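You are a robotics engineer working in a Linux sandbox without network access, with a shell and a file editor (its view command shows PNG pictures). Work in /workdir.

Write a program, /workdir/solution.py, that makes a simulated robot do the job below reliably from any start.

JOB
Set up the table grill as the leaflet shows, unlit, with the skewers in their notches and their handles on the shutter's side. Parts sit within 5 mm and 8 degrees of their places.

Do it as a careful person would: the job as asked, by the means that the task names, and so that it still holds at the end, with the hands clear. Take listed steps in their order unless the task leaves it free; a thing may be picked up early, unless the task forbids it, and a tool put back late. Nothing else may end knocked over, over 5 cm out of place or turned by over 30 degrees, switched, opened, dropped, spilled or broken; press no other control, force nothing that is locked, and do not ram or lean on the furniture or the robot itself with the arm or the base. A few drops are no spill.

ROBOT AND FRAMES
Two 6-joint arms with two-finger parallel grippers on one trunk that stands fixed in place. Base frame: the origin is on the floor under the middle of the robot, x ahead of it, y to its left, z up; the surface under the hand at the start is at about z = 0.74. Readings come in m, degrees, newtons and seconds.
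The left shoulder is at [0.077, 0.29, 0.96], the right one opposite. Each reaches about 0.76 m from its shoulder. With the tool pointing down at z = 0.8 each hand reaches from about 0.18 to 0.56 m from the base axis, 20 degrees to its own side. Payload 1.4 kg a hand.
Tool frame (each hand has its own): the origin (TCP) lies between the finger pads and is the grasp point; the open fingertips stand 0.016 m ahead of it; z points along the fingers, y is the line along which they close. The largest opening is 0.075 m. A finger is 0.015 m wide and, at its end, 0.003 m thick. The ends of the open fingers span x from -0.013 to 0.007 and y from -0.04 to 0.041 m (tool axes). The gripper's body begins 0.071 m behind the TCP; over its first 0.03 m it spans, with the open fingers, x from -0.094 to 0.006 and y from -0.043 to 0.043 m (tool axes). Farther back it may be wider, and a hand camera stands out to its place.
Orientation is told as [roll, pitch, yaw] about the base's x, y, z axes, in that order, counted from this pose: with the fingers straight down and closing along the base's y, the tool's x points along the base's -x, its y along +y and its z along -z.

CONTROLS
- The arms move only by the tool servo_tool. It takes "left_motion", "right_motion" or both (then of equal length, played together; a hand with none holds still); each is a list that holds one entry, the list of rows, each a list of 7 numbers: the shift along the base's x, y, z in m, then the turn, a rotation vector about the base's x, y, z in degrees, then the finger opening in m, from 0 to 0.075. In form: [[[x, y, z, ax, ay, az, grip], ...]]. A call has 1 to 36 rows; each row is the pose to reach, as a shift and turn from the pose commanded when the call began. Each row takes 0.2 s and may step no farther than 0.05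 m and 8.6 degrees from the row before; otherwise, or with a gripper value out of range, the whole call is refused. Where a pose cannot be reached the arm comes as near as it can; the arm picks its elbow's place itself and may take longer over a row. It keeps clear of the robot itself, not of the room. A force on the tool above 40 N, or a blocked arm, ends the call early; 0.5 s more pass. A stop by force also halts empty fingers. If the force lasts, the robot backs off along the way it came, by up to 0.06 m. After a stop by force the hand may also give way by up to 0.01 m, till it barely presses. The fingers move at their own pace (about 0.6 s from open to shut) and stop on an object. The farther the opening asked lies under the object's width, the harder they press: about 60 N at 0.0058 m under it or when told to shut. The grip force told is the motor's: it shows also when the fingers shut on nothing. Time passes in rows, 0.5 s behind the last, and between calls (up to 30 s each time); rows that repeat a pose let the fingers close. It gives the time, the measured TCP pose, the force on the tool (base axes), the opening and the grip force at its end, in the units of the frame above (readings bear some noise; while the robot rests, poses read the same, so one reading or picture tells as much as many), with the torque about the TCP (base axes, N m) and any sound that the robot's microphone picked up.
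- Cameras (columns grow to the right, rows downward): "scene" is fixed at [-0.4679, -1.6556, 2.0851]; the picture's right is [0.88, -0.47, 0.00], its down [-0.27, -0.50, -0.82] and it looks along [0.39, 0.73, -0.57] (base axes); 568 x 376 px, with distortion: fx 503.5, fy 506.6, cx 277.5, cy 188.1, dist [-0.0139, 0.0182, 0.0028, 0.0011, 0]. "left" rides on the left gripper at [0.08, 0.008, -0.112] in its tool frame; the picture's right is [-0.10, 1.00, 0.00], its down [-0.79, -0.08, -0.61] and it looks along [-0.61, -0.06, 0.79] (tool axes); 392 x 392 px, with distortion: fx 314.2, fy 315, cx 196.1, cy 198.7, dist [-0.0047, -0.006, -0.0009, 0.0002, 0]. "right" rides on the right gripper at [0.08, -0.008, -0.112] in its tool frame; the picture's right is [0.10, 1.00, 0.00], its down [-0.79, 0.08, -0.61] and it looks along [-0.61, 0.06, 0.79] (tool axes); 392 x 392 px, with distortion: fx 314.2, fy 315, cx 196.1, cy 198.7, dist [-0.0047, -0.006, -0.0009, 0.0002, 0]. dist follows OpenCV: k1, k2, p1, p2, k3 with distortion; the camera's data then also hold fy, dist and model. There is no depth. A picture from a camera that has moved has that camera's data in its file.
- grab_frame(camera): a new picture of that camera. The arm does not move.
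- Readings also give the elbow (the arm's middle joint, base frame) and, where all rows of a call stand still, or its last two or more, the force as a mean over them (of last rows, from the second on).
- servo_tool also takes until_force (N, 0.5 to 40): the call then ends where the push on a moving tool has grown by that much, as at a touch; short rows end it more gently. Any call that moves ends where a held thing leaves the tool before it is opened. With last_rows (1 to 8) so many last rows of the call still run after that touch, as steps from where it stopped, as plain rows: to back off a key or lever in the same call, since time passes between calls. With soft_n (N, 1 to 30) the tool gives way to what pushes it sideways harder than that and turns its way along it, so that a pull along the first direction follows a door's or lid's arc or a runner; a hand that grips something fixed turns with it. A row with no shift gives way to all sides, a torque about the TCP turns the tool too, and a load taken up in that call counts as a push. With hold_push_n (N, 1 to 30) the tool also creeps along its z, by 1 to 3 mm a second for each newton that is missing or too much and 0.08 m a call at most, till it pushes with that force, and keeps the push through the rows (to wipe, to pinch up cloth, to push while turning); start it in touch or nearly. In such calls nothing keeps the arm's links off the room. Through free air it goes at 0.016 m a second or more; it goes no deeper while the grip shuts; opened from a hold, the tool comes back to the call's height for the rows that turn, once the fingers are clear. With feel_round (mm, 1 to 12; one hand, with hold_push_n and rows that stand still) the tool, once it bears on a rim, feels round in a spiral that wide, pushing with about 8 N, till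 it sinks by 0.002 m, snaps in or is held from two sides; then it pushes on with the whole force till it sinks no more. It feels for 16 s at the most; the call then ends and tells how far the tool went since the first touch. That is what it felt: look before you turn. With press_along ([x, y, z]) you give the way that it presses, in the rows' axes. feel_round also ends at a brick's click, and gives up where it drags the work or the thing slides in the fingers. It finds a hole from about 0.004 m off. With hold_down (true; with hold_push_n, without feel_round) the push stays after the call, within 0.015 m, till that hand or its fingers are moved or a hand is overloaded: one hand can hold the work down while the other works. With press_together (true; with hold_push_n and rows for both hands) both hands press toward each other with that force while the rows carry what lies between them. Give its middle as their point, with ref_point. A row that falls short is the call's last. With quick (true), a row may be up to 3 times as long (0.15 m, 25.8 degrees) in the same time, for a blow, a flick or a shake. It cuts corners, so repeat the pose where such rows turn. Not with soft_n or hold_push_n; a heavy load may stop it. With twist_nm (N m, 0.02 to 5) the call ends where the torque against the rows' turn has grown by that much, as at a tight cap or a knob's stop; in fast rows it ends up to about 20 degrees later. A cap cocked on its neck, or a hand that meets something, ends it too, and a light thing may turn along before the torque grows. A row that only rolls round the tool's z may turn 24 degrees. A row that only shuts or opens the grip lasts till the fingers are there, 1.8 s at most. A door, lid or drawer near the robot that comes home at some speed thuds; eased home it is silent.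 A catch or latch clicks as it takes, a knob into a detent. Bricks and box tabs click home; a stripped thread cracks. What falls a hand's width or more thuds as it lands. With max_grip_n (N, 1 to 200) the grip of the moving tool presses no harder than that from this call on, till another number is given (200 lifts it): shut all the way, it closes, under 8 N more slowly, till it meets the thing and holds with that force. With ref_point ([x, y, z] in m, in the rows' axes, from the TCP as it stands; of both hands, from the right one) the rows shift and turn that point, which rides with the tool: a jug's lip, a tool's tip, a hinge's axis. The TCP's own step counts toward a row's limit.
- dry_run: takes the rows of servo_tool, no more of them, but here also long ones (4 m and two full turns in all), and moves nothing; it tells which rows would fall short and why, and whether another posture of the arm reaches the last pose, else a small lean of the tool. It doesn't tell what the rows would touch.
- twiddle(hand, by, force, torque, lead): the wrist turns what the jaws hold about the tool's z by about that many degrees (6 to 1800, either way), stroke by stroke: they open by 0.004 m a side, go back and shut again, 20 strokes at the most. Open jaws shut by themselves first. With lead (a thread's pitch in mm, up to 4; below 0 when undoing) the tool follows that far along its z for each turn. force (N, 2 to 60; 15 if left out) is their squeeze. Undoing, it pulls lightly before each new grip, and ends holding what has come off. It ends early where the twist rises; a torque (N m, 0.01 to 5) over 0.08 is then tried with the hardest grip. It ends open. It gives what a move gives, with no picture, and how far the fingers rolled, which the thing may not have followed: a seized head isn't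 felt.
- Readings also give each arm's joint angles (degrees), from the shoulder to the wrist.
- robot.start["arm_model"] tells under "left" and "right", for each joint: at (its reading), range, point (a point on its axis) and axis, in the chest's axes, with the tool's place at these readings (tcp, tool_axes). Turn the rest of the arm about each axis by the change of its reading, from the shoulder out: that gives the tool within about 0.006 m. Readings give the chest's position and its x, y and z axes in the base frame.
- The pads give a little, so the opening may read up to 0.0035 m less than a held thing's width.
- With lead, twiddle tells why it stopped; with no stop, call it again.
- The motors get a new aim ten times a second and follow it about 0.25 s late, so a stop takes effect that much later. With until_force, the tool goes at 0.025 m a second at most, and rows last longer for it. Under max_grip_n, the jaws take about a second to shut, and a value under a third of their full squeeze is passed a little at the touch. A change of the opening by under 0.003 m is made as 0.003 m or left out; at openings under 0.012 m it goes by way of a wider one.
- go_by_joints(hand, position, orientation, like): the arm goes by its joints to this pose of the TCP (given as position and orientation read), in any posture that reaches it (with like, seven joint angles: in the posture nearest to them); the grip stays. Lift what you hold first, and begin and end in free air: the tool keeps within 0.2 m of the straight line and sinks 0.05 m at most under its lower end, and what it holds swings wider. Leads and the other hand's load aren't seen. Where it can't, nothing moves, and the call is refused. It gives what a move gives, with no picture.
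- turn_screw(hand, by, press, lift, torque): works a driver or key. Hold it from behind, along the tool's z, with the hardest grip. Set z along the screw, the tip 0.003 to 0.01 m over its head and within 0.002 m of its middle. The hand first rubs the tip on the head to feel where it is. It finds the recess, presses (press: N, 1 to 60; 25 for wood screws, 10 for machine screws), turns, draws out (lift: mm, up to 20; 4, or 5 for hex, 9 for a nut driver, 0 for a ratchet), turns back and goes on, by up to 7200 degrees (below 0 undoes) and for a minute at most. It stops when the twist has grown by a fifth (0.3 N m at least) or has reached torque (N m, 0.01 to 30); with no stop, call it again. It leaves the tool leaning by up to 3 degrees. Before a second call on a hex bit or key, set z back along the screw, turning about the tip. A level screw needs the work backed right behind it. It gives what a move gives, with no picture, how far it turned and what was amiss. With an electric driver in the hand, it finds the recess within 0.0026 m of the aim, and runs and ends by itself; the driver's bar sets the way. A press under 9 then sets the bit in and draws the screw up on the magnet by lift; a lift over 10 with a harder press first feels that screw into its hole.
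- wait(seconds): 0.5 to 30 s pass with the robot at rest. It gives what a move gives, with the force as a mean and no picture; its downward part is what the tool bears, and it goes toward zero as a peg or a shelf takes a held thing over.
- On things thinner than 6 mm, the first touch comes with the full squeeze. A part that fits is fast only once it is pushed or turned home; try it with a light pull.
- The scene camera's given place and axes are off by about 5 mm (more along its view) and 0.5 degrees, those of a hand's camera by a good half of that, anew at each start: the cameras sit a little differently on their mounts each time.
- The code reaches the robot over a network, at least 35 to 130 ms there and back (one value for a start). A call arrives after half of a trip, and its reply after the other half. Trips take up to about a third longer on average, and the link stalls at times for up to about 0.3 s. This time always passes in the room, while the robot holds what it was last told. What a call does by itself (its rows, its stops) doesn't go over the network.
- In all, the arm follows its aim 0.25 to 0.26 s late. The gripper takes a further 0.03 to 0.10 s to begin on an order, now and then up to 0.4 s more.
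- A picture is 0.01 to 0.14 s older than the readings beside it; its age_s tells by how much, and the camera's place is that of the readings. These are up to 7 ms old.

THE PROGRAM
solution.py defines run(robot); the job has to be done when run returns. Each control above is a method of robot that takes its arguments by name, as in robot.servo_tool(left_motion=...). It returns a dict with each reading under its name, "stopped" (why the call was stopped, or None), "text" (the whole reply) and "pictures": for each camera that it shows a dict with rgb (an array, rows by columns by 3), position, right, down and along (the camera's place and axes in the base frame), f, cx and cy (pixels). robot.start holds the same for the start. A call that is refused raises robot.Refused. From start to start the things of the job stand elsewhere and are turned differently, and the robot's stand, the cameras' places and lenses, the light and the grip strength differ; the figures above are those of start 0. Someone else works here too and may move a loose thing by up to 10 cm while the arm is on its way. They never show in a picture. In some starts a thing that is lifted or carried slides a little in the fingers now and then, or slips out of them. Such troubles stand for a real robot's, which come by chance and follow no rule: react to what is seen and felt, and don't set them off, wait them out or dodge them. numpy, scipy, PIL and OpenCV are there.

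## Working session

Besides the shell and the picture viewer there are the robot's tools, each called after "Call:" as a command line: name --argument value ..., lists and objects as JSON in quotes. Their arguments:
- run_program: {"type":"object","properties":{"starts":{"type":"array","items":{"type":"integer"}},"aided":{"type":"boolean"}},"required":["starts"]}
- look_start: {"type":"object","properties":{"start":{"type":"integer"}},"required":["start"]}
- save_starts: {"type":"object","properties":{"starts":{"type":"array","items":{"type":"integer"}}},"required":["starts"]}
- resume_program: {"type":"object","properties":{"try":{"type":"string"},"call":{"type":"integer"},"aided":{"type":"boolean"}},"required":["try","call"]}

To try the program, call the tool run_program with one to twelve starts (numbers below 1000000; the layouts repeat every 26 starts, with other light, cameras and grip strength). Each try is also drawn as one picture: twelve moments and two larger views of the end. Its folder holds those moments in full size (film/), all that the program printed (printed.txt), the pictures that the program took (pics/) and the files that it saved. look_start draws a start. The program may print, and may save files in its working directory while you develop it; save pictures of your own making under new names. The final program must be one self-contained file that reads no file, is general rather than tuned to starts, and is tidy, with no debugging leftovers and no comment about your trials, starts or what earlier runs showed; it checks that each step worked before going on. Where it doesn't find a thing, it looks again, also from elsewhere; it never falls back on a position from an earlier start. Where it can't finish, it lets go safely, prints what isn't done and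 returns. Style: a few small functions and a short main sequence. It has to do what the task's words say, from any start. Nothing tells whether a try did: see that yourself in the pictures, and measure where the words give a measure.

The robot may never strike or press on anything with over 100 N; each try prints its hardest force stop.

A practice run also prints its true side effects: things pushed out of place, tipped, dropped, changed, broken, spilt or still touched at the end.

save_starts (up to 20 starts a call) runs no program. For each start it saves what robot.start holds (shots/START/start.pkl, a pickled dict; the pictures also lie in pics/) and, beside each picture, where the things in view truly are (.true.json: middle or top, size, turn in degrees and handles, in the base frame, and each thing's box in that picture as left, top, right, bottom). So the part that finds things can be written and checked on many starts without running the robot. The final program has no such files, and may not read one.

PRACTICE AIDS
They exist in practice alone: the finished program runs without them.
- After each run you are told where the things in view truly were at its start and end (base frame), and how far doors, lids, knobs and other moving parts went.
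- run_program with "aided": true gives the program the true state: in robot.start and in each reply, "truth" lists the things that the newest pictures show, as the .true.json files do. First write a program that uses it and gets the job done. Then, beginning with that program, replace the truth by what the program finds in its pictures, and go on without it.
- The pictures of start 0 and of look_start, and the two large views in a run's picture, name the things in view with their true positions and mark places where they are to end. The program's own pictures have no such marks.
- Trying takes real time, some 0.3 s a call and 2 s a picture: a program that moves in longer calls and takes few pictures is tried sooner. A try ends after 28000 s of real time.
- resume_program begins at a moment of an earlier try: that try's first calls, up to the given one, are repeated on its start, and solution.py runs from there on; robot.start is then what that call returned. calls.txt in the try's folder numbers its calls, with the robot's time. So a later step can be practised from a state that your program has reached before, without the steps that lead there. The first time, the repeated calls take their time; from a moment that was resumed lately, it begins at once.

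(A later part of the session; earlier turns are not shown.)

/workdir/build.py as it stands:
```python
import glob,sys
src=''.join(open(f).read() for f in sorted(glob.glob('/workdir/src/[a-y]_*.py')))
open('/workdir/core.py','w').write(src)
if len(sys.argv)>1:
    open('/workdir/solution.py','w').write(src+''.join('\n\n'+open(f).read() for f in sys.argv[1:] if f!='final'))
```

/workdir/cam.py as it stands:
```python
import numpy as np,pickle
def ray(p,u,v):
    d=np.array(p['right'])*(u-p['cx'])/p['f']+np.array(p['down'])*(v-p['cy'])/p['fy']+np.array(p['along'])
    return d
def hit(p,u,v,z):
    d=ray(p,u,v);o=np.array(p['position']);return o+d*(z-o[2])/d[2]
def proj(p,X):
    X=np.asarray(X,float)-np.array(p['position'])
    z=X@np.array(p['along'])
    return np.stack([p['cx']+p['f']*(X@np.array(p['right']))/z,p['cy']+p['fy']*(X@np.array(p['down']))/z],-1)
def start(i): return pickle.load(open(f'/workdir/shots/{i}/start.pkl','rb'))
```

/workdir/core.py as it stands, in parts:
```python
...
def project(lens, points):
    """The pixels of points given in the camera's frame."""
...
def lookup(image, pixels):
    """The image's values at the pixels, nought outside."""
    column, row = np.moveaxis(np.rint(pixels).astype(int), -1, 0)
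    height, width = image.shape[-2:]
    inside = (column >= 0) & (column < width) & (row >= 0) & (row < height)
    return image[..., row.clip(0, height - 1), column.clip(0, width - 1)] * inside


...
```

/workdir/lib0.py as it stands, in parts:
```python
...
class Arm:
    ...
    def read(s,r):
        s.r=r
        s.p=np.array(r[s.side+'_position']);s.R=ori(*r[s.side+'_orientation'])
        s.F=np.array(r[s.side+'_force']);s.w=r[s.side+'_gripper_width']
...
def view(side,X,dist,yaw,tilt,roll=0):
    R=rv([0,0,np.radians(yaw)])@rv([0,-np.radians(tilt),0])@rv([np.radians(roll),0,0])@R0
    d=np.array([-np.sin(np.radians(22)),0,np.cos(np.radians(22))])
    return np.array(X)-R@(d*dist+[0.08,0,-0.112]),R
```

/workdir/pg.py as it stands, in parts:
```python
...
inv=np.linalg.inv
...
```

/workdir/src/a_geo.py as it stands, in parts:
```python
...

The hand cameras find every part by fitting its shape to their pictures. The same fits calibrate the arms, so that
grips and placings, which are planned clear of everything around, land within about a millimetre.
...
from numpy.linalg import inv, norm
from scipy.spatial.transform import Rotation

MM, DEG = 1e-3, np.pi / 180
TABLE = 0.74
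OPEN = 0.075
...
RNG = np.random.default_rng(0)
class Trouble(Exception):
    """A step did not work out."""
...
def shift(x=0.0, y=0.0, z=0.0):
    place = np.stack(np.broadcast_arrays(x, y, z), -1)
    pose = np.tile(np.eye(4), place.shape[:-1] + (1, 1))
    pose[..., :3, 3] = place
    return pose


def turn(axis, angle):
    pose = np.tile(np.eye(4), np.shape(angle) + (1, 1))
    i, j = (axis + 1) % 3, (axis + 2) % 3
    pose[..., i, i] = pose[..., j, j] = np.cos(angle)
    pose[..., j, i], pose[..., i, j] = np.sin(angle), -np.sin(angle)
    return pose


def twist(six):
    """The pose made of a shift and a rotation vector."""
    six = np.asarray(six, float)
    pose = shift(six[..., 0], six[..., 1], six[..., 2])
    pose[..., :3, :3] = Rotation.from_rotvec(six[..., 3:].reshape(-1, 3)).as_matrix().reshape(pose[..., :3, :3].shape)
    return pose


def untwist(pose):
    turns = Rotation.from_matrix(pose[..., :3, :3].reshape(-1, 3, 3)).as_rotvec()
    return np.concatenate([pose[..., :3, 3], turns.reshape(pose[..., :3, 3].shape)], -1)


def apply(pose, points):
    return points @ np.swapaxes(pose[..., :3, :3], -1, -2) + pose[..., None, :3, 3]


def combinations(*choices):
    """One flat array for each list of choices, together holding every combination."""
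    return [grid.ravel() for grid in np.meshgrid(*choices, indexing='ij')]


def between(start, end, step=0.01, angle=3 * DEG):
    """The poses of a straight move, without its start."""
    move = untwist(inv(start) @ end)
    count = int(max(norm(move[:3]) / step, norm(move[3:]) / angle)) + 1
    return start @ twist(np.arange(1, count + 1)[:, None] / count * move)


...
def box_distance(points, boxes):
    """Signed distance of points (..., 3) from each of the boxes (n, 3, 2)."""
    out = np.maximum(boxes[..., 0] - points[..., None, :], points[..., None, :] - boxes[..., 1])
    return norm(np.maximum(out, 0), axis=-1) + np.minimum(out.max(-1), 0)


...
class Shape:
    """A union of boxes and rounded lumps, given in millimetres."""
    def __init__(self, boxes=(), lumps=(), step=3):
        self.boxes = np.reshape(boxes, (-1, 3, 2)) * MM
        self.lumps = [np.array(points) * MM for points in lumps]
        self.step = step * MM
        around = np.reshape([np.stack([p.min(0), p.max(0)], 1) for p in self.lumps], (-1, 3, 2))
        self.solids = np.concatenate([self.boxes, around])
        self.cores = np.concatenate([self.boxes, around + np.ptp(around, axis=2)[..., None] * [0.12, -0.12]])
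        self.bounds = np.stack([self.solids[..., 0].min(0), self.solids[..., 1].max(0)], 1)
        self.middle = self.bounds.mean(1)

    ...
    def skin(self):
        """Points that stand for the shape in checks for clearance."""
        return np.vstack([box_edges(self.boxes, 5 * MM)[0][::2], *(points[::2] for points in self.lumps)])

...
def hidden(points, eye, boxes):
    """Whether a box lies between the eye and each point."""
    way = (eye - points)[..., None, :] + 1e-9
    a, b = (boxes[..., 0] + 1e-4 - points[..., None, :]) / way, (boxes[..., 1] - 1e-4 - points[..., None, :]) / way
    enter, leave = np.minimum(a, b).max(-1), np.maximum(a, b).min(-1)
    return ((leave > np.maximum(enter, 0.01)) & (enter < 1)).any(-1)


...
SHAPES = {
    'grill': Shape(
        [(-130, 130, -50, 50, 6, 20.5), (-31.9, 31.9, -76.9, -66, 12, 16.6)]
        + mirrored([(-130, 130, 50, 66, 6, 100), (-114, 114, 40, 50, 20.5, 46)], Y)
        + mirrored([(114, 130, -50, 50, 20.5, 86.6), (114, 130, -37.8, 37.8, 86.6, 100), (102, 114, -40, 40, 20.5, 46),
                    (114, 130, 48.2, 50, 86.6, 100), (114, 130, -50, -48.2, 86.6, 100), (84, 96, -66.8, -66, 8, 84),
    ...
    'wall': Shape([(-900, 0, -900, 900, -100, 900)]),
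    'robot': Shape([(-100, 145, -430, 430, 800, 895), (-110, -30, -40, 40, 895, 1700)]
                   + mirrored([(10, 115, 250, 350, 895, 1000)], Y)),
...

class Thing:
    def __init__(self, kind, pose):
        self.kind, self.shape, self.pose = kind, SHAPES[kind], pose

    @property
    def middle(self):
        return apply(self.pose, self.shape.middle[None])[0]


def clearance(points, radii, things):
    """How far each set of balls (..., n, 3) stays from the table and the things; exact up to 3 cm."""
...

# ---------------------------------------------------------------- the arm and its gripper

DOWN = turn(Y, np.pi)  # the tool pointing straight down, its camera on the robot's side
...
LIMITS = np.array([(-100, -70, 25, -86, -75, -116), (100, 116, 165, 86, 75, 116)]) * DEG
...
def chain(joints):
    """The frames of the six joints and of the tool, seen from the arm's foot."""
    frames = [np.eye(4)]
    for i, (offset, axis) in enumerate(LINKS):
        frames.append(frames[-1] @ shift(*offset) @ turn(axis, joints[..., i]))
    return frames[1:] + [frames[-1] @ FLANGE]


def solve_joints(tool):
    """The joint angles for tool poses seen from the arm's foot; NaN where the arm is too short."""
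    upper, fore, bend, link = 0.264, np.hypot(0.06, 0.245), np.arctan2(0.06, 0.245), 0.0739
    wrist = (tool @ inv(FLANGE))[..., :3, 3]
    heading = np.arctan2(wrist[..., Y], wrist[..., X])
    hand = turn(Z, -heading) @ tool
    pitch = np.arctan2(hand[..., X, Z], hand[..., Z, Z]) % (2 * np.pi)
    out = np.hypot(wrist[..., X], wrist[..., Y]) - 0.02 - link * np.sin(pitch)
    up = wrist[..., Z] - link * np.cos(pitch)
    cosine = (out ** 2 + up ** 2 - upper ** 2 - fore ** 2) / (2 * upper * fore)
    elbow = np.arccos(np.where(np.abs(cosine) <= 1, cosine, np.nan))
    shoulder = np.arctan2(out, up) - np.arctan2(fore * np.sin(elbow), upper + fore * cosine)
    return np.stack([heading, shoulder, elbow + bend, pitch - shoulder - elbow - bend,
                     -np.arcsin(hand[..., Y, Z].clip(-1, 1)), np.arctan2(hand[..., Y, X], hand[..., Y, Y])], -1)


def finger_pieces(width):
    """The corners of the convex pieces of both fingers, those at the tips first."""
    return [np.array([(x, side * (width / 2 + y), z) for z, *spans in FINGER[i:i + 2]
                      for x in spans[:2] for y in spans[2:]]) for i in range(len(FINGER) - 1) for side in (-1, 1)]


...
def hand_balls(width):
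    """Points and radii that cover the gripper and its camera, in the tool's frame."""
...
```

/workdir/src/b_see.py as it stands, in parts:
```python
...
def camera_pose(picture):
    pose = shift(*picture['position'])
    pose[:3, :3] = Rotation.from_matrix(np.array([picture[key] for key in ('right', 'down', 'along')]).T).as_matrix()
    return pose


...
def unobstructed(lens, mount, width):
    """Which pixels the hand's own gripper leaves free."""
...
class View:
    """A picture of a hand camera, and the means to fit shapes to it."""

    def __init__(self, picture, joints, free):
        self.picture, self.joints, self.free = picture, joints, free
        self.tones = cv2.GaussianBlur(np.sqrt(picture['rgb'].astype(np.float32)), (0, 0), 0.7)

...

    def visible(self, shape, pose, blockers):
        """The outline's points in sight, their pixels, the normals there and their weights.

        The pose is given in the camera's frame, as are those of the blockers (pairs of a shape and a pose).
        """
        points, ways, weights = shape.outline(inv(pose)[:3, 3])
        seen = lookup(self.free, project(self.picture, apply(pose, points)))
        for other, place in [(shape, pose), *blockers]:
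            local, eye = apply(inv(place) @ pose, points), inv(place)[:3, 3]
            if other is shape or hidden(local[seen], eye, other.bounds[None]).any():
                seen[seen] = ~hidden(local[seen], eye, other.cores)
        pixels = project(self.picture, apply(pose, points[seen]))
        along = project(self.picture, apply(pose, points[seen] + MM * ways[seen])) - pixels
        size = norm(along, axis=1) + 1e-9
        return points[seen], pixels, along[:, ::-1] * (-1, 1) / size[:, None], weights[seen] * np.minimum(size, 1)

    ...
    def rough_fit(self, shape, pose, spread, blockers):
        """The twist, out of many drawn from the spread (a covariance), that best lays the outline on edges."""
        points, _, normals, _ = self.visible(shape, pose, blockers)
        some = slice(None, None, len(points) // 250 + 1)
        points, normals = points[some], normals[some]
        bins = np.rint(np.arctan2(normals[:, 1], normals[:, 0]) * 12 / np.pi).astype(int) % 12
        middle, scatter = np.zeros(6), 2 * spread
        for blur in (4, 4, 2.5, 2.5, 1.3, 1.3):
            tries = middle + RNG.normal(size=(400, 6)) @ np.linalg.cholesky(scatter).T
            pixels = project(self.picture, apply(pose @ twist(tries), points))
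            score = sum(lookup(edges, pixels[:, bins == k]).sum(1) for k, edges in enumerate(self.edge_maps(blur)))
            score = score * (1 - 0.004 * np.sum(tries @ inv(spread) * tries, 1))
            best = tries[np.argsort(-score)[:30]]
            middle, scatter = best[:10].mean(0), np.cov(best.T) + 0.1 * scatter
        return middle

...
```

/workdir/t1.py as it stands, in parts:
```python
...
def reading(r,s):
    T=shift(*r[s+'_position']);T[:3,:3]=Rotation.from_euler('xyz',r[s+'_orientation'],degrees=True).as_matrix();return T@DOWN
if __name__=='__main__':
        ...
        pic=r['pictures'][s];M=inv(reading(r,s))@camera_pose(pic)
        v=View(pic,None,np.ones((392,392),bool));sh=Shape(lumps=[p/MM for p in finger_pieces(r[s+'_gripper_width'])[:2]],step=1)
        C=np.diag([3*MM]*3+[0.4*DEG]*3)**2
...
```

View /workdir/view/a.png

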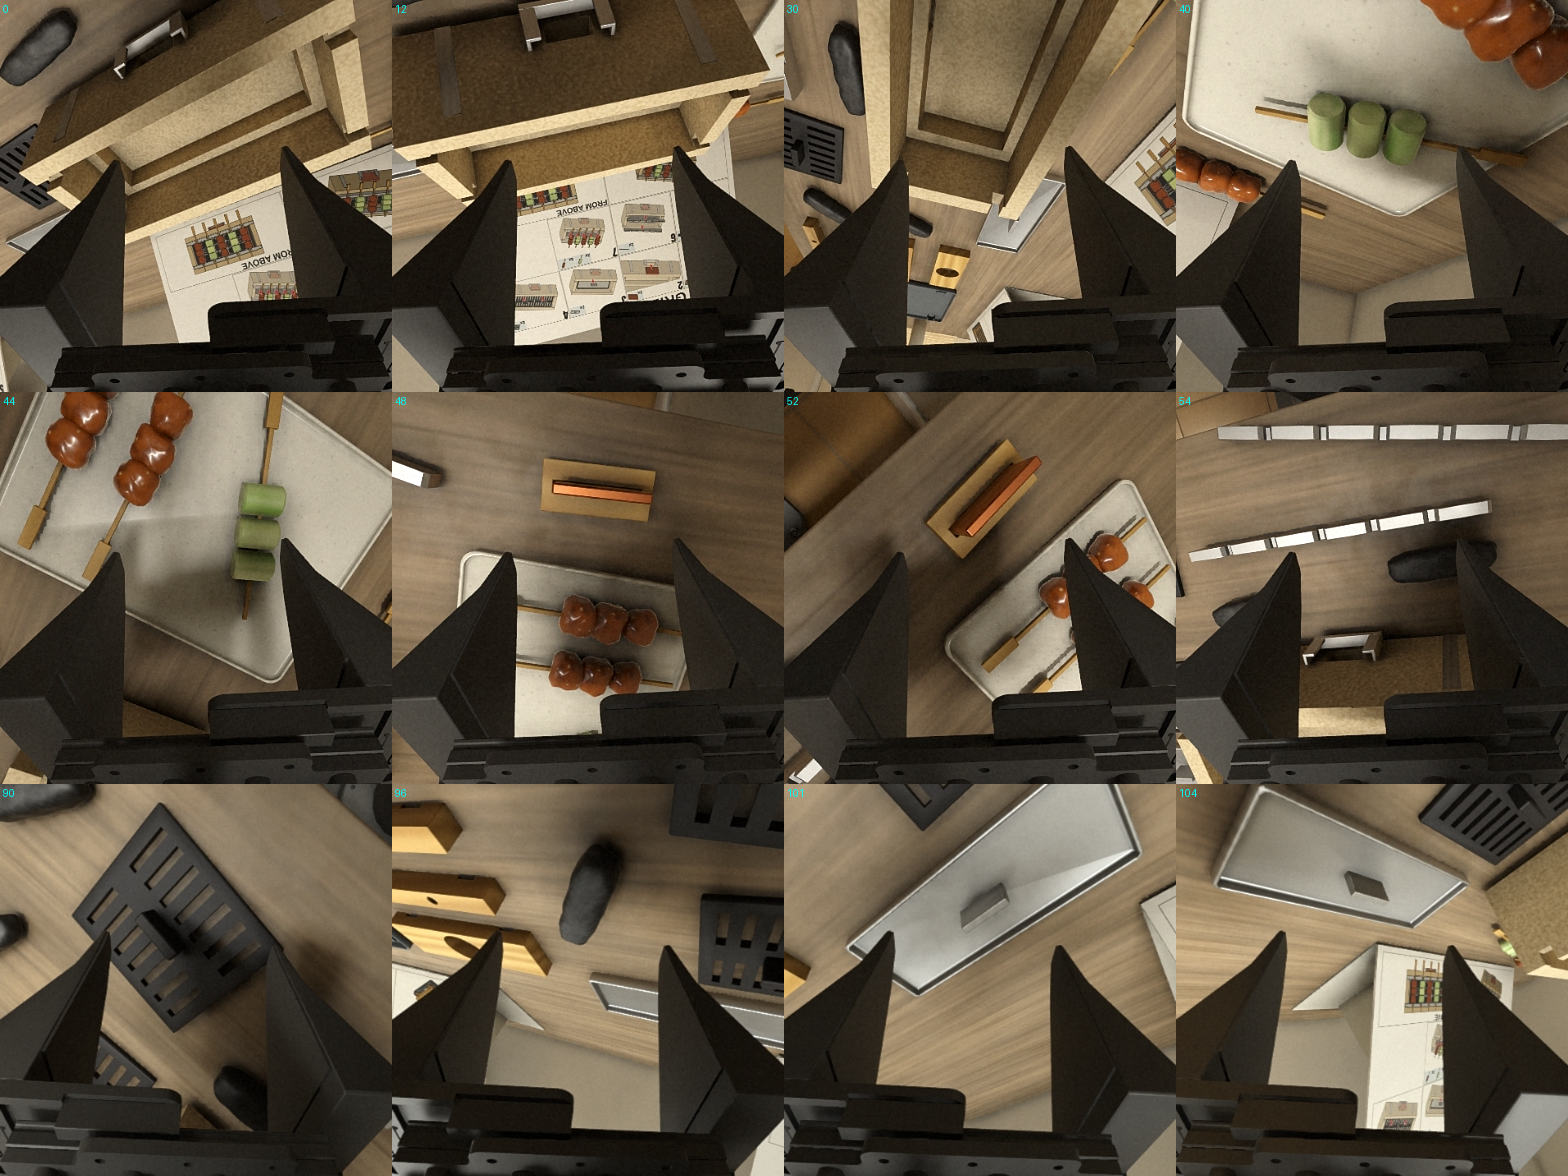

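```bash
cd /workdir; python - <<'E'
import re
s=open('src/a_geo.py').read()
a=s.index('class Thing:');b=s.index('# ---------------------------------------------------------------- the arm and its gripper')
s=s[:a]+'''def clearance(points, radii, obstacles):
    """How far each set of balls (m, n, 3) stays from the table and the obstacles (shape, pose); exact up to 3 cm."""
    radii = np.broadcast_to(radii, points.shape[:-1])
    gap = np.minimum((points[..., Z] - TABLE - radii).min(1), 0.03)
    middles = points.mean(1)
    sizes = (norm(points[0] - middles[0], axis=1) + radii[0]).max()
    for shape, pose in obstacles:
        back = inv(pose)
        sets = np.flatnonzero(box_distance(apply(back, middles), shape.bounds[None])[:, 0] - sizes < gap.clip(0))
        local = apply(back, points[sets])
        out = np.abs(local - shape.middle) - shape.size / 2
        out = np.maximum(np.maximum(out[..., X], out[..., Y]), out[..., Z]) - radii[sets]
        rows, balls = np.nonzero(out < gap[sets, None].clip(0))
        np.minimum.at(gap, sets[rows], box_distance(local[rows, balls], shape.solids).min(-1) - radii[0, balls])
    return gap


'''+s[b:]
s=s.replace("self.middle = self.bounds.mean(1)","self.middle, self.size = self.bounds.mean(1), np.ptp(self.bounds, axis=1)")
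s=s.replace('''    """The joint angles for tool poses seen from the arm's foot; NaN where the arm is too short."""''','''    """The joint angles for tool poses seen from the arm's foot; the elbow is straight where the arm is too short."""''')
s=s.replace('''    cosine = (out ** 2 + up ** 2 - upper ** 2 - fore ** 2) / (2 * upper * fore)
    elbow = np.arccos(np.where(np.abs(cosine) <= 1, cosine, np.nan))
''','''    cosine = np.clip((out ** 2 + up ** 2 - upper ** 2 - fore ** 2) / (2 * upper * fore), -1, 1)
    elbow = np.arccos(cosine)
''')
s=s.replace('''    out = np.maximum(boxes[..., 0] - points[..., None, :], points[..., None, :] - boxes[..., 1])
    return norm(np.maximum(out, 0), axis=-1) + np.minimum(out.max(-1), 0)
''','''    x, y, z = (np.maximum(boxes[:, i, 0] - points[..., i, None], points[..., i, None] - boxes[:, i, 1]) for i in range(3))
    return np.sqrt(x.clip(0) ** 2 + y.clip(0) ** 2 + z.clip(0) ** 2) + np.minimum(np.maximum(np.maximum(x, y), z), 0)
''')
s=s.replace("from scipy.spatial","from scipy.linalg import block_diag\nfrom scipy.sparse.csgraph import dijkstra\nfrom scipy.spatial")
s=s.replace('''def combinations(''','''def six(millimetres, degrees):
    """Three lengths and three angles; one number stands for all three."""
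    return np.r_[np.broadcast_to(millimetres, 3) * MM, np.broadcast_to(degrees, 3) * DEG]


def combinations(''')
s=s.replace('''def twist(six):
    """The pose made of a shift and a rotation vector."""
    six = np.asarray(six, float)
    pose = shift(six[..., 0], six[..., 1], six[..., 2])
    pose[..., :3, :3] = Rotation.from_rotvec(six[..., 3:].reshape(-1, 3)).as_matrix().reshape(pose[..., :3, :3].shape)''','''def twist(move):
    """The pose made of a shift and a rotation vector."""
    pose = shift(move[..., 0], move[..., 1], move[..., 2])
    pose[..., :3, :3] = Rotation.from_rotvec(move[..., 3:].reshape(-1, 3)).as_matrix().reshape(pose[..., :3, :3].shape)''')
open('src/a_geo.py','w').write(s)
s=open('src/b_see.py').read()
a=s.index('    def __init__(self, picture, joints');b=s.index('    def visible(')
s=s[:a]+'''    def __init__(self, picture, free):
        self.picture, self.free = picture, free
        self.tones = cv2.GaussianBlur(np.sqrt(picture['rgb'].astype(np.float32)), (0, 0), 0.7)

    @cached_property
    def edge_maps(self):
        """For three blurs and twelve directions, how much edge there is near each pixel."""
        dx, dy = (cv2.Sobel(self.tones, cv2.CV_32F, *order) / 8 for order in ((1, 0), (0, 1)))
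        strongest = (dx * dx + dy * dy).argmax(-1)[..., None]
        dx, dy = (np.take_along_axis(d, strongest, -1)[..., 0] for d in (dx, dy))
        strength, angle = np.minimum(np.hypot(dx, dy), 0.4) * self.free, np.arctan2(dy, dx)
        sharp = [strength * np.square(np.square(np.square(np.cos(angle - k * np.pi / 12)))) for k in range(12)]
        return [[cv2.GaussianBlur(edges, (0, 0), blur) for edges in sharp] for blur in (4, 2.5, 1.3)]

'''+s[b:]
s=s.replace('''        for blur in (4, 4, 2.5, 2.5, 1.3, 1.3):
''','''        for level in (0, 0, 1, 1, 2, 2):
''').replace("self.edge_maps(blur)","self.edge_maps[level]")
open('src/b_see.py','w').write(s)
E
cat > src/c_arm.py <<'E'


# ---------------------------------------------------------------- what is known, and how well

class Belief:
    """One Kalman filter over all small unknowns: the errors of the arms and cameras and of the things' places."""

    def __init__(self):
        self.values, self.spread = np.zeros(0), np.zeros((0, 0))

    def add(self, doubt):
        slots = slice(len(self.values), len(self.values) + len(doubt))
        self.values, self.spread = np.r_[self.values, 0 * doubt], block_diag(self.spread, np.diag(doubt ** 2))
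        return slots

    def fade(self, slots, doubt, keep=0.0):
        """Forgets some unknowns, wholly or in part."""
        self.values[slots] *= keep
        self.spread[slots] *= keep
        self.spread[:, slots] *= keep
        self.spread[slots, slots] += (1 - keep ** 2) * np.diag(doubt ** 2)

    def expect(self, predict, noise):
        """A predicted pose, how its twist depends on the unknowns, and its covariance."""
        pose = predict(self.values)
        slopes = untwist(inv(pose) @ predict(self.values + 1e-6 * np.eye(len(self.values)))).T / 1e-6
        return pose, slopes, slopes @ self.spread @ slopes.T + np.diag(noise ** 2)

    def learn(self, predict, noise, seen, left):
        """Takes in that a picture moved the predicted pose to seen and cut its covariance down to left."""
        before = self.values
        _, slopes, spread = self.expect(predict, noise)
        gain = self.spread @ slopes.T @ inv(spread)
        for _ in range(3):
            surprise = untwist(inv(predict(self.values)) @ seen) + slopes @ (self.values - before)
            self.values = before + gain @ surprise
        self.spread = self.spread - gain @ (spread - left) @ gain.T
        self.spread = (self.spread + self.spread.T) / 2


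BELIEF = Belief()


class Frame:
    """A pose known roughly: a base pose, on a carrier if there is one, times a small unknown twist."""

    def __init__(self, base, doubt, carrier=None):
        self.slots, self.base, self.carrier = BELIEF.add(doubt), base, carrier

    def put(self, base, doubt, carrier=None):
        self.base, self.carrier = base, carrier
        BELIEF.fade(self.slots, doubt)

    def pose_for(self, values):
        own = self.base @ twist(values[..., self.slots])
        return own if self.carrier is None else self.carrier.pose_for(values) @ own

    @property
    def pose(self):
        return self.pose_for(BELIEF.values)


class Thing(Frame):
    def __init__(self, kind, base, doubt, carrier=None):
        super().__init__(base, doubt, carrier)
        self.kind, self.shape = kind, SHAPES[kind]

    @property
    def middle(self):
        return apply(self.pose, self.shape.middle[None])[0]


# ---------------------------------------------------------------- driving an arm

DRIFT = six(0.8, 0.2)  # the part of the tool's error that changes from place to place


class Arm:
    """One arm with its camera. Joint angles are those read; poses are the true ones as far as known."""

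    def __init__(self, robot, side):
        self.robot, self.side, self.sign = robot, side, 1 if side == 'left' else -1
        self.foot = Frame(shift(*robot.start['chest position']) @ shift(0.06, 0.3 * self.sign), six(5, 0.7))
        self.offsets, self.sag = BELIEF.add(np.array([1, 1.5, 1.5, 3, 3, 3]) * DEG), BELIEF.add(np.ones(3) * DEG)
        self.drift = BELIEF.add(DRIFT)
        self.joints, self.grip, self.held = np.zeros(6), OPEN, None
        self.note(robot.start)
        self.camera = Frame(inv(self.reading) @ camera_pose(robot.start['pictures'][side]), six(3, 0.4), self)

    def note(self, reply):
        self.reading = shift(*reply[self.side + '_position']) @ DOWN
        tilt = Rotation.from_euler('xyz', reply[self.side + '_orientation'], degrees=True)
        self.reading[:3, :3] = tilt.as_matrix() @ self.reading[:3, :3]
        joints = solve_joints(inv(self.foot.base) @ self.reading)
        BELIEF.fade(self.drift, DRIFT, 0.97 * np.exp(-norm(joints - self.joints) / 1.5))
        self.joints, self.width = joints, reply[self.side + '_gripper_width']
        self.force, self.stopped = np.array(reply[self.side + '_force']), reply['stopped']

    def joint_errors(self, values, joints):
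        lever = np.sin(np.cumsum(joints[..., 1:4], -1)) * (0.5, 0.5, 0.3)
        lever = np.cumsum(lever[..., ::-1], -1)[..., ::-1] - (0.7, 0.4, 0)
        return values[..., self.offsets] + (values[..., self.sag] * lever) @ np.eye(6)[1:4]

    def pose_for(self, values, joints=None):
        joints = self.joints if joints is None else joints
        tool = chain(joints + self.joint_errors(values, joints))[-1]
        return self.foot.pose_for(values) @ tool @ twist(values[..., self.drift])

    @property
    def pose(self):
        return self.pose_for(BELIEF.values)

    def joints_for(self, tools):
        true = solve_joints(inv(self.foot.pose) @ tools @ inv(twist(BELIEF.values[self.drift])))
        return true - self.joint_errors(BELIEF.values, true - self.joint_errors(BELIEF.values, true))

    def slack(self, tools):
        """How far the joints stay within their limits at these poses; below zero the arm cannot get there."""
        joints = self.joints_for(tools)
        return np.minimum(joints - LIMITS[0], LIMITS[1] - joints).min(-1)

    def play(self, path, pace=1.0, **options):
        """Follows a path of joint angles that begins where the arm is; pace 1 is the fastest."""
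        path = np.vstack([self.joints, path])
        path = np.vstack([path[:1], *(np.linspace(a, b, int(norm(b - a) / 0.02) + 2)[1:] for a, b in zip(path, path[1:]))])
        poses = self.foot.base @ chain(path)[-1]
        steps = untwist(inv(poses[:-1]) @ poses[1:])
        effort = np.maximum(norm(steps[:, :3], axis=1) / 0.04, norm(steps[:, 3:], axis=1) / (7 * DEG))
        effort = np.r_[0, np.cumsum(effort)] / pace
        marks = np.linspace(0, effort[-1], int(effort[-1]) + 2)
        rows = self.foot.base @ chain(np.stack([np.interp(marks, effort, angles) for angles in path.T], 1))[-1]
        for first in range(0, len(rows) - 1, 36):
            self.send(rows[first], rows[first + 1:first + 37], **options)
            if self.stopped:
                break

    def send(self, start, poses, **options):
        turns = Rotation.from_matrix(poses[:, :3, :3] @ start[:3, :3].T).as_rotvec(degrees=True)
        rows = np.c_[poses[:, :3, 3] - start[:3, 3], turns, np.full(len(poses), self.grip)]
        self.note(self.robot.servo_tool(**{self.side + '_motion': [rows.tolist()]}, **options))

    def move(self, tool, pace=0.4, **options):
        """A straight move."""
        self.play(self.joints_for(between(self.pose, tool)), pace, **options)

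    def settle(self, tool, within=0.6 * MM):
        """Small moves until the tool has got to the pose."""
        for _ in range(4):
            miss = untwist(inv(self.pose) @ tool)
            if norm(miss[:3]) < within and norm(miss[3:]) < within / 0.1:
                return
            self.move(tool)

    def set_grip(self, width, **options):
        self.grip = float(np.clip(width, 0, OPEN))
        self.send(np.eye(4), np.eye(4)[None], **options)

    def look(self):
        picture = self.robot.grab_frame(camera=self.side)['pictures'][self.side]
        return View(picture, unobstructed(picture, inv(self.pose) @ self.camera.pose, self.width))

    def fit(self, view, thing, others=(), least=0.45):
        """Lays a thing's shape on the view; where enough of it fits, that improves the belief."""
        def predict(values):
            return inv(self.camera.pose_for(values)) @ thing.pose_for(values)
        noise, eye = six(0.3, 0.1), inv(self.camera.pose)
        pose, _, spread = BELIEF.expect(predict, noise)
        blockers = [(other.shape, eye @ other.pose) for other in others if other is not thing]
        move, left, share = view.fit(thing.shape, pose, spread, blockers)
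        if share >= least:
            BELIEF.learn(predict, noise, pose @ twist(move), left)
        return share

    def find_fingertips(self, picture):
        """Tells where the camera truly sits from where it sees the fingers."""
        tips = Thing('wall', np.eye(4), six(0.1, 0.05), self)
        tips.shape = Shape(lumps=[piece / MM for piece in finger_pieces(self.width)[:2]], step=1)
        return self.fit(View(picture, np.ones(picture['rgb'].shape[:2], bool)), tips)
E
python build.py; cat > t4.py <<'E'
from core import *
import core,pickle,time
from sheet import sheet
from pg import draw
from cam import start
np.set_printoptions(precision=2,suppress=True,linewidth=170)
L=pickle.load(open('runs/005_start19/log.pkl','rb'))
class R: 
    start=start(19)
    def grab_frame(s,camera): return dict(pictures={camera:s.pic})
r=R();arms={s:Arm(r,s) for s in('left','right')}
for s,a in arms.items(): print(a.find_fingertips(r.start['pictures'][s]))
g=Thing('grill',shift(0.465,0.113,TABLE)@turn(Z,-90*DEG),six((5,5,.1),(.1,.1,2)))
for i in list(range(0,14))+list(range(60,74)):
    l=L[i];a=arms[l['side']];a.note(l['read']);r.pic=l['pic'];t=time.time();v=a.look()
    p0=inv(a.pose)@g.pose;q=a.fit(v,g);p1=inv(a.pose)@g.pose;e=untwist(inv(p0)@p1)
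    print(i,round(q,2),e[:3]/MM,e[3:]/DEG,round(time.time()-t,2),norm(untwist(inv(a.pose)@a.pose_for(BELIEF.values,a.joints_for(a.pose))))/MM)
for a in arms.values(): print(BELIEF.values[a.offsets]/DEG,BELIEF.values[a.sag]/DEG,BELIEF.values[a.foot.slots]/six(1,1),BELIEF.values[a.camera.slots]/six(1,1))
print(g.pose)
print([ (start(i)['chest position'],start(i)['chest axes'][0]) for i in range(0,28,3)])
E
python t4.py
```

```text
0.7213930348258706
0.6666666666666666
0 0.94 [2.01 5.17 0.27] [ 0.83  0.35 -1.1 ] 0.28 1.400195684233466e-08
1 0.93 [0.33 0.68 1.01] [ 0.13 -0.07  0.15] 0.16 1.96903177511598e-05
2 0.96 [ 1.41 -1.68 -0.48] [-0.26  0.03 -0.12] 0.15 7.124145706385413e-07
3 0.94 [-0.06  0.16  0.21] [ 0.25 -0.06 -0.02] 0.14 4.7646154269798374e-07
4 0.93 [-0.46  1.74  0.59] [ 0.21 -0.12 -0.02] 0.24 1.2935089180785473e-05
5 0.94 [1.97 0.13 0.  ] [ 0.15 -0.16 -0.22] 0.18 3.282367134711534e-05
6 0.93 [0.47 0.64 0.59] [ 0.14 -0.01  0.04] 0.16 4.28821940130199e-06
7 0.91 [-1.41 -0.3  -0.39] [ 0.11  0.24 -0.  ] 0.15 9.482933136308808e-06
8 0.97 [-1.46  0.1  -0.52] [-0.11  0.13  0.15] 0.15 1.5101858661826566e-05
9 0.93 [0.85 0.44 0.29] [ 0.02 -0.14  0.06] 0.16 0.0001047385310910863
10 0.92 [ 0.98 -0.94 -0.66] [-0.18 -0.02 -0.08] 0.17 0.00022206698464361833
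11 0.92 [0.74 0.1  0.16] [-0.06 -0.03 -0.07] 0.19 0.0002908506942343348
12 0.94 [-1.27  0.68  0.59] [0.01 0.05 0.16] 0.19 0.00011711190548427932
13 0.96 [ 1.02 -0.83 -0.53] [-0.12 -0.04 -0.12] 0.18 0.00019495437275367786
60 0.92 [ 0.18 10.94  3.26] [ 0.62  0.29 -3.97] 0.18 4.4071185167917444e-07
61 0.92 [-1.04 -1.43  0.71] [ 0.06 -0.09  0.22] 0.18 5.2838060961013655e-06
62 0.94 [-1.03 -0.72  1.15] [-0.02  0.1  -0.03] 0.17 4.4889939483161924e-05
63 0.9 [-0.05  1.61  0.67] [ 0.11  0.11 -0.1 ] 0.18 7.509402486238108e-05
64 0.94 [-0.46 -1.66  0.61] [-0.12 -0.    0.16] 0.19 9.61260725701894e-06
65 0.95 [-0.52  1.24  0.55] [0.24 0.05 0.01] 0.18 1.8265061939965593e-05
66 0.92 [-0.34  0.57  0.07] [-0.03  0.23 -0.12] 0.17 2.1307653776576476e-05
67 0.92 [0.17 1.12 0.14] [ 0.1  -0.04 -0.04] 0.16 2.5517268878040236e-07
68 0.94 [-0.71 -1.47  0.15] [-0.05  0.02  0.16] 0.17 7.77199625507378e-08
69 0.9 [-0.15  1.33  0.93] [ 0.08  0.   -0.17] 0.19 1.8821588009940808e-06
70 0.92 [-0.62 -0.64 -0.57] [-0.2   0.02 -0.08] 0.2 1.3790619586414728e-05
71 0.9 [ 0.36 -0.57 -0.93] [-0.16 -0.02 -0.05] 0.18 5.7508067596231197e-05
72 0.92 [-1.21 -0.68  0.54] [-0.02  0.15  0.11] 0.18 2.7355966127429162e-05
73 0.91 [0.02 0.19 0.18] [ 0.09 -0.02  0.01] 0.15 2.3767896483025497e-05
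[ 0.34  0.48 -0.32  0.98  0.98 -1.13] [0.02 0.38 0.03] [-0.22  1.95 -0.33  0.43 -0.57  0.16] [-0.78  1.82  2.19 -0.25 -0.07 -0.26]
[-0.31  0.12 -0.28  0.42 -2.65 -3.6 ] [-0.28  0.24  0.49] [ 0.53 -2.73  2.65 -1.13  0.02 -0.23] [ 2.65  0.41  1.56 -0.35  0.24  0.09]
[[ 0.    1.    0.    0.46]
 [-1.    0.   -0.    0.11]
 [-0.   -0.    1.    0.74]
 [ 0.    0.    0.    1.  ]]
[([-0.0, 0.0, 0.96], [1.0, 0.0004, 0.0]), ([-0.0, 0.0001, 0.96], [1.0, 0.0004, 0.0]), ([-0.0, 0.0001, 0.9602], [1.0, 0.0, 0.0]), ([0.0001, -0.0, 0.9597], [1.0, 0.0, 0.0]), ([-0.0001, 0.0, 0.96], [1.0, 0.0004, 0.0]), ([0.0002, -0.0001, 0.9601], [1.0, 0.0, 0.0]), ([-0.0, -0.0001, 0.96], [1.0, 0.0, 0.0]), ([-0.0, 0.0002, 0.9598], [1.0, 0.0004, 0.0]), ([0.0001, 0.0001, 0.9599], [1.0, 0.0004, 0.0]), ([0.0001, -0.0001, 0.96], [1.0, 0.0004, 0.0])]
```

```bash
cd /workdir; sed -i "s/Frame(shift(\*robot.start\['chest position'\]) @ shift(0.06, 0.3 \* self.sign), six(5, 0.7))/Frame(shift(0.06, 0.3 * self.sign, 0.96), six(5, 0.7))/" src/c_arm.py
python - <<'E'
s=open('/workdir/src/a_geo.py').read()
s=s.replace("""    'robot': Shape(""","""    'hand': Shape([(-95, 115, -60, 60, -280, 20)]),
    'robot': Shape(""")
open('/workdir/src/a_geo.py','w').write(s)
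E
cat > src/d_plan.py <<'E'


# ---------------------------------------------------------------- finding a way

def hand_room(tools, width, obstacles):
    """The clearance of the gripper at these poses."""
    points, radii = hand_balls(round(width, 3))
    return clearance(apply(tools, points), radii, obstacles)


def arm_room(arm, joints, obstacles):
    """The clearance of the gripper and of what it holds at these joint angles."""
    tools = arm.pose_for(BELIEF.values, joints)
    room = hand_room(tools, max(arm.width, arm.grip), obstacles)
    if arm.held:
        load = tools @ inv(arm.pose) @ arm.held.pose
        room = np.minimum(room, clearance(apply(load, arm.held.shape.skin), 0.0, obstacles))
    return room


def route(arm, goal, obstacles):
    """Joint angles that lead to the goal, well clear of everything but near both ends."""
    ends = np.array([arm.joints, goal])
    end_room, end_places = arm_room(arm, ends, obstacles), chain(ends)[-1][:, :3, 3]

    def free(joints):
        away = norm(chain(joints)[-1][:, None, :3, 3] - end_places, axis=-1)
        need = np.minimum((end_room - 0.3 * end_room.clip(0) - MM + 0.25 * away).min(1), 0.025)
        return arm_room(arm, joints, obstacles) >= need

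    nodes = ends[0] + RNG.uniform(-0.4, 1.4, (500, 1)).clip(0, 1) * (ends[1] - ends[0])
    nodes += RNG.uniform(0.03, 0.5, (500, 1)) * (RNG.normal(size=(500, 6)) * (0.6, 0.8, 1, 1, 1, 1) - (0, 1, 0, 0, 0, 0))
    nodes = nodes.clip(*LIMITS)
    nodes = np.vstack([ends, nodes[free(nodes)]])
    costs = norm((nodes[:, None] - nodes) * (1, 1, 0.8, 0.5, 0.5, 0.3), axis=-1) + 0.1
    checked = set()
    for _ in range(400):
        before, way = dijkstra(costs, indices=1, return_predecessors=True)[1], [0]
        while before[way[-1]] >= 0:
            way.append(before[way[-1]])
        if way[-1] != 1:
            break
        for a, b in set(zip(way, way[1:])) - checked:
            if not free(np.linspace(nodes[a], nodes[b], int(costs[a, b] / 0.025) + 2)[1:-1]).all():
                costs[a, b] = costs[b, a] = 0
                break
            checked.add((a, b))
        else:
            return nodes[way[1:]]
    raise Trouble('no free way for the %s arm' % arm.side)


def viewpoints(arm, targets, near, far):
    """For each target a chance pose of the tool from which its camera looks at it, past the fingers."""
    yaw, tilt, lean = RNG.uniform((-110, -20, -25), (110, 40, 25), (len(targets), 3)).T * DEG
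    spot = (0.08, 0, -0.112) + RNG.uniform(near, far, (len(targets), 1)) * (-np.sin(21 * DEG), 0, np.cos(21 * DEG))
    return shift(*targets.T) @ turn(Z, yaw) @ turn(Y, -tilt) @ turn(X, lean) @ DOWN @ shift(*-spot.T)


def in_sight(arm, tools, view, points, obstacles):
    """For each pose of the tool, how large each point's surroundings would show; nought where it is hidden."""
    eyes = tools @ inv(arm.pose) @ arm.camera.pose
    local = apply(inv(eyes), points)
    size = lookup(view.free, project(view.picture, local)) * (local[..., Z] > 0) * 0.3 / norm(local, axis=-1)
    for shape, pose in obstacles:
        back = inv(pose)
        size *= ~hidden(apply(back, points), (back @ eyes)[:, None, :3, 3], shape.bounds[None])
    return size
E
cat > x_survey.py <<'E'
import pickle
def truth_pose(t):
    T=shift(t['centre'][0],t['centre'][1],t['foot_top_z'][0])@turn(Z,t['yaw']*DEG)
    return T@shift(0,5.4*MM) if 'grill' in t['name'] else T
def run(robot):
    arms=[Arm(robot,s) for s in('left','right')]
    views={}
    for a in arms:
        a.find_fingertips(robot.start['pictures'][a.side])
    t=[t for t in robot.start['truth'] if 'grill' in t['name']][0]
    g=Thing('grill',truth_pose(t),six((3,3,.1),(.1,.1,1)))
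    gx,gy=g.pose[:2,3]
    fixed=[(SHAPES['robot'],np.eye(4)),(SHAPES['leaflet'],shift(gx+0.177,gy+0.045,TABLE)@turn(Z,-90*DEG)@turn(X,-30*DEG)),
       (SHAPES['wall'],shift(0.5,gy+0.48,TABLE)@turn(Z,-90*DEG))]
    log=[]
    class R:
        def grab_frame(s,camera):
            s.r=robot.grab_frame(camera=camera);return s.r
        def servo_tool(s,**k): return robot.servo_tool(**k)
    r=R()
    for a in arms:a.robot=r
    x,y=combinations(np.arange(0.19,0.83,0.025),np.arange(gy-0.5,gy+0.46,0.025))
    grid=np.c_[x,y,np.full(len(x),TABLE+0.01)]
    grid=grid[(box_distance(apply(inv(g.pose),grid),g.shape.bounds[None])[:,0]>0.015)&~((grid[:,0]>gx+0.17)&(abs(grid[:,1]-gy-0.045)<0.225))&(grid[:,0]>gx-0.28)&(grid[:,0]<gx+0.26)]
    seen=np.zeros(len(grid));tall=[(g.shape,g.pose),fixed[1]]
    def record(a,v,truth):
        nonlocal seen
        q=a.fit(v,g);views[a]=v
        log.append(dict(side=a.side,pic=v.picture,free=v.free,eye=a.camera.pose,grill=g.pose,truth=truth,q=q,reading=a.reading,width=a.width))
        seen=np.maximum(seen,in_sight(a,a.pose[None],v,grid,tall)[0].clip(0,0.75))
        print(a.side,round(q,2),a.pose[:3,3].round(3),(seen>0.5).mean().round(2),v.free.mean().round(2))
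    for a in arms:
        p=robot.start['pictures'][a.side];record(a,View(p,unobstructed(p,inv(a.pose)@a.camera.pose,a.width)),robot.start['truth'])
    def obst(a): return fixed+[(g.shape,shift(0,0,0.03)@g.pose)]+[(SHAPES['hand'],o.pose) for o in arms if o is not a]
    def goto(a,q):
        a.play(route(a,q,obst(a)));e=untwist(inv(chain(a.joints)[-1])@chain(q)[-1])
        if norm(e[:3])>0.006 or norm(e[3:])>0.03 or a.stopped:print('   MISS',e/six(1,1),a.stopped,q/DEG)
    park=np.array([0,-25,95,84,0,0])*DEG
    for a in arms: goto(a,park);print(a.pose[:3,3])
    for a in arms:
        for k in range(12):
            tg=np.tile(g.middle,(3000,1)) if k<2 else grid[RNG.integers(len(grid),size=3000)]
            T=viewpoints(a,tg,*((0.25,0.35) if k<2 else (0.3,0.48)));T=T[a.slack(T)>5*DEG][:300]
            T=T[(hand_room(T,OPEN,obst(a))>0.029)&(T[:,2,3]>TABLE+0.12)&(T[:,1,3]*a.sign>-0.05)]
            J=a.joints_for(T);S=in_sight(a,T,views[a],grid,tall)
            gain=((S.clip(0,0.75)-seen).clip(0)*((grid[:,1]-gy*0.5)*a.sign>-0.05)).sum(1)
            if k<2: gain=gain*0.2+100*in_sight(a,T,views[a],apply(g.pose,g.shape.skin[g.shape.skin[:,2]>0.09]),[]).clip(0,1).mean(1)
            i=np.argmax(gain-2*norm(J-a.joints,axis=1))
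            if gain[i]<6:break
            goto(a,J[i]);v=a.look();record(a,v,r.r['truth'])
        goto(a,park)
    pickle.dump(log,open('log.pkl','wb'))
E
python build.py x_survey.py; python - <<'E'
from core import *
from cam import start
r=start(0);print(type(r.get('truth')))
class R: start=r
a=Arm(R,'left');p=r['pictures']['left']
for w in(0,0.02,0.075):print(unobstructed(p,inv(a.pose)@a.camera.pose,w).mean())
print(a.pose_for(BELIEF.values,np.array([0,-25,95,84,0,0])*DEG).round(3))
E
```

```text
<class 'NoneType'>
0.6518898375676802
0.6296334860474803
0.6007327675968347
[[-0.899  0.     0.438  0.244]
 [ 0.     1.     0.     0.3  ]
 [-0.438  0.    -0.899  1.104]
 [ 0.     0.     0.     1.   ]]
```

Call:
run_program --starts '[0,14]' --aided true

```text
start 0: the program ran to its end; ended at 43 s after 28 calls; force stops 0; side effects: none; picture: runs/008_start0/film.png
truly, at the start (base frame, m): ash pan middle [0.57, -0.258, 0.752], turned -84.0 degrees; fire grate middle [0.273, -0.205, 0.752], turned 126.0 degrees; fire grate middle [0.419, -0.192, 0.752], turned -92.0 degrees; charcoal stick middle [0.293, -0.326, 0.751], turned -14.0 degrees; charcoal stick middle [0.45, -0.353, 0.751], turned 6.0 degrees; charcoal stick middle [0.593, -0.063, 0.751], turned 124.0 degrees; charcoal stick middle [0.342, 0.009, 0.751], turned -69.0 degrees; vent shutter middle [0.251, 0.286, 0.766], turned -91.0 degrees; skewer rail middle [0.249, 0.02, 0.752], turned 96.0 degrees; skewer rail middle [0.296, 0.013, 0.752], turned -90.0 degrees; chicken skewer middle [0.335, 0.241, 0.754], turned 176.0 degrees; leek skewer middle [0.484, 0.276, 0.754], turned 0.0 degrees; leek skewer middle [0.532, 0.276, 0.754], turned 0.0 degrees; chicken skewer middle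 [0.606, 0.209, 0.75], turned 170.0 degrees; clay table grill middle [0.46, 0.013, 0.79], turned -90.0 degrees; shutter holder middle [0.251, 0.286, 0.748], turned -91.0 degrees
truly, at the end (base frame, m): ash pan middle [0.57, -0.258, 0.752], turned -84.0 degrees; fire grate middle [0.273, -0.205, 0.752], turned 126.0 degrees; fire grate middle [0.419, -0.192, 0.752], turned -92.0 degrees; charcoal stick middle [0.293, -0.326, 0.751], turned -14.0 degrees; charcoal stick middle [0.45, -0.353, 0.751], turned 6.0 degrees; charcoal stick middle [0.593, -0.063, 0.751], turned 124.0 degrees; charcoal stick middle [0.342, 0.009, 0.751], turned -69.0 degrees; vent shutter middle [0.251, 0.286, 0.766], turned -91.0 degrees; skewer rail middle [0.249, 0.02, 0.752], turned 96.0 degrees; skewer rail middle [0.296, 0.013, 0.752], turned -90.0 degrees; chicken skewer middle [0.335, 0.241, 0.754], turned 176.0 degrees; leek skewer middle [0.484, 0.276, 0.754], turned 0.0 degrees; chicken skewer middle [0.447, 0.44, 0.75], turned -70.0 degrees; leek skewer middle [0.532, 0.276, 0.754], turned 0.0 degrees; chicken skewer middle [0.606, 0.209, 0.75], turned 170.0 degrees; shutter holder middle [0.251, 0.286, 0.748], turned -91.0 degrees
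left 0.94 [0.304 0.132 0.995] 0.2 0.6
right 0.87 [ 0.309 -0.129  0.996] 0.37 0.6
[0.24375683 0.29820205 1.10537376]
[ 0.24373785 -0.29995328  1.10709641]
left 0.97 [0.479 0.143 0.937] 0.44 0.6
left 0.97 [0.452 0.16  0.935] 0.44 0.6
left 0.93 [0.2   0.302 0.984] 0.6 0.6
left 0.91 [0.344 0.398 0.909] 0.69 0.6
left 0.95 [0.224 0.337 0.925] 0.72 0.6
left 1.0 [0.479 0.308 0.938] 0.72 0.6
right 0.86 [ 0.418 -0.126  0.926] 0.72 0.6
right 0.84 [ 0.393 -0.101  0.908] 0.72 0.6
right 0.89 [ 0.26  -0.5    0.911] 0.91 0.6
right 1.0 [ 0.459 -0.39   0.927] 0.97 0.6
right 0.0 [ 0.495 -0.309  0.95 ] 0.97 0.6
right 0.84 [ 0.156 -0.109  0.968] 0.98 0.6

start 14: the program crashed; ended at 0 s after 0 calls; force stops 0; side effects: none; picture: runs/008_start14/film.png
truly, at the start (base frame, m): ash pan middle [0.514, 0.472, 0.752], turned -46.0 degrees; fire grate middle [0.409, 0.134, 0.752], turned -18.0 degrees; fire grate middle [0.533, 0.238, 0.752], turned -39.0 degrees; charcoal stick middle [0.467, -0.002, 0.751], turned -43.0 degrees; charcoal stick middle [0.663, 0.291, 0.751], turned 85.0 degrees; charcoal stick middle [0.229, 0.404, 0.751], turned -45.0 degrees; charcoal stick middle [0.593, 0.339, 0.751], turned 53.0 degrees; vent shutter middle [0.044, 0.477, 0.766], turned -40.0 degrees; skewer rail middle [0.224, 0.286, 0.752], turned -42.0 degrees; skewer rail middle [0.254, 0.321, 0.752], turned -42.0 degrees; chicken skewer middle [0.093, 0.538, 0.754], turned 44.0 degrees; leek skewer middle [0.194, 0.645, 0.754], turned -130.0 degrees; chicken skewer middle [0.127, 0.571, 0.754], turned 44.0 degrees; leek skewer middle [0.319, 0.674, 0.75], turned -126.0 degrees; chicken skewer middle [0.162, 0.604, 0.754], turned 44.0 degrees; shutter holder middle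 [0.044, 0.477, 0.748], turned -40.0 degrees
truly, at the end (base frame, m): ash pan middle [0.514, 0.472, 0.752], turned -46.0 degrees; fire grate middle [0.409, 0.134, 0.752], turned -18.0 degrees; fire grate middle [0.533, 0.238, 0.752], turned -39.0 degrees; charcoal stick middle [0.467, -0.002, 0.751], turned -43.0 degrees; charcoal stick middle [0.663, 0.291, 0.751], turned 85.0 degrees; charcoal stick middle [0.229, 0.404, 0.751], turned -45.0 degrees; charcoal stick middle [0.593, 0.339, 0.751], turned 53.0 degrees; vent shutter middle [0.044, 0.477, 0.766], turned -40.0 degrees; skewer rail middle [0.224, 0.286, 0.752], turned -42.0 degrees; skewer rail middle [0.254, 0.321, 0.752], turned -42.0 degrees; chicken skewer middle [0.093, 0.538, 0.754], turned 44.0 degrees; leek skewer middle [0.194, 0.645, 0.754], turned -130.0 degrees; chicken skewer middle [0.127, 0.571, 0.754], turned 44.0 degrees; leek skewer middle [0.319, 0.674, 0.75], turned -126.0 degrees; chicken skewer middle [0.162, 0.604, 0.754], turned 44.0 degrees; shutter holder middle [0.044, 0.477, 0.748], turned -40.0 degrees
Traceback (most recent call last):
  File "solution.py", line 658, in run
    t=[t for t in robot.start['truth'] if 'grill' in t['name']][0]
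      ~~~~~~~~~~~~~~~~~~~~~~~~~~~~~~~~~~~~~~~~~~~~~~~~~~~~~~~~~^^^
IndexError: list index out of range
```

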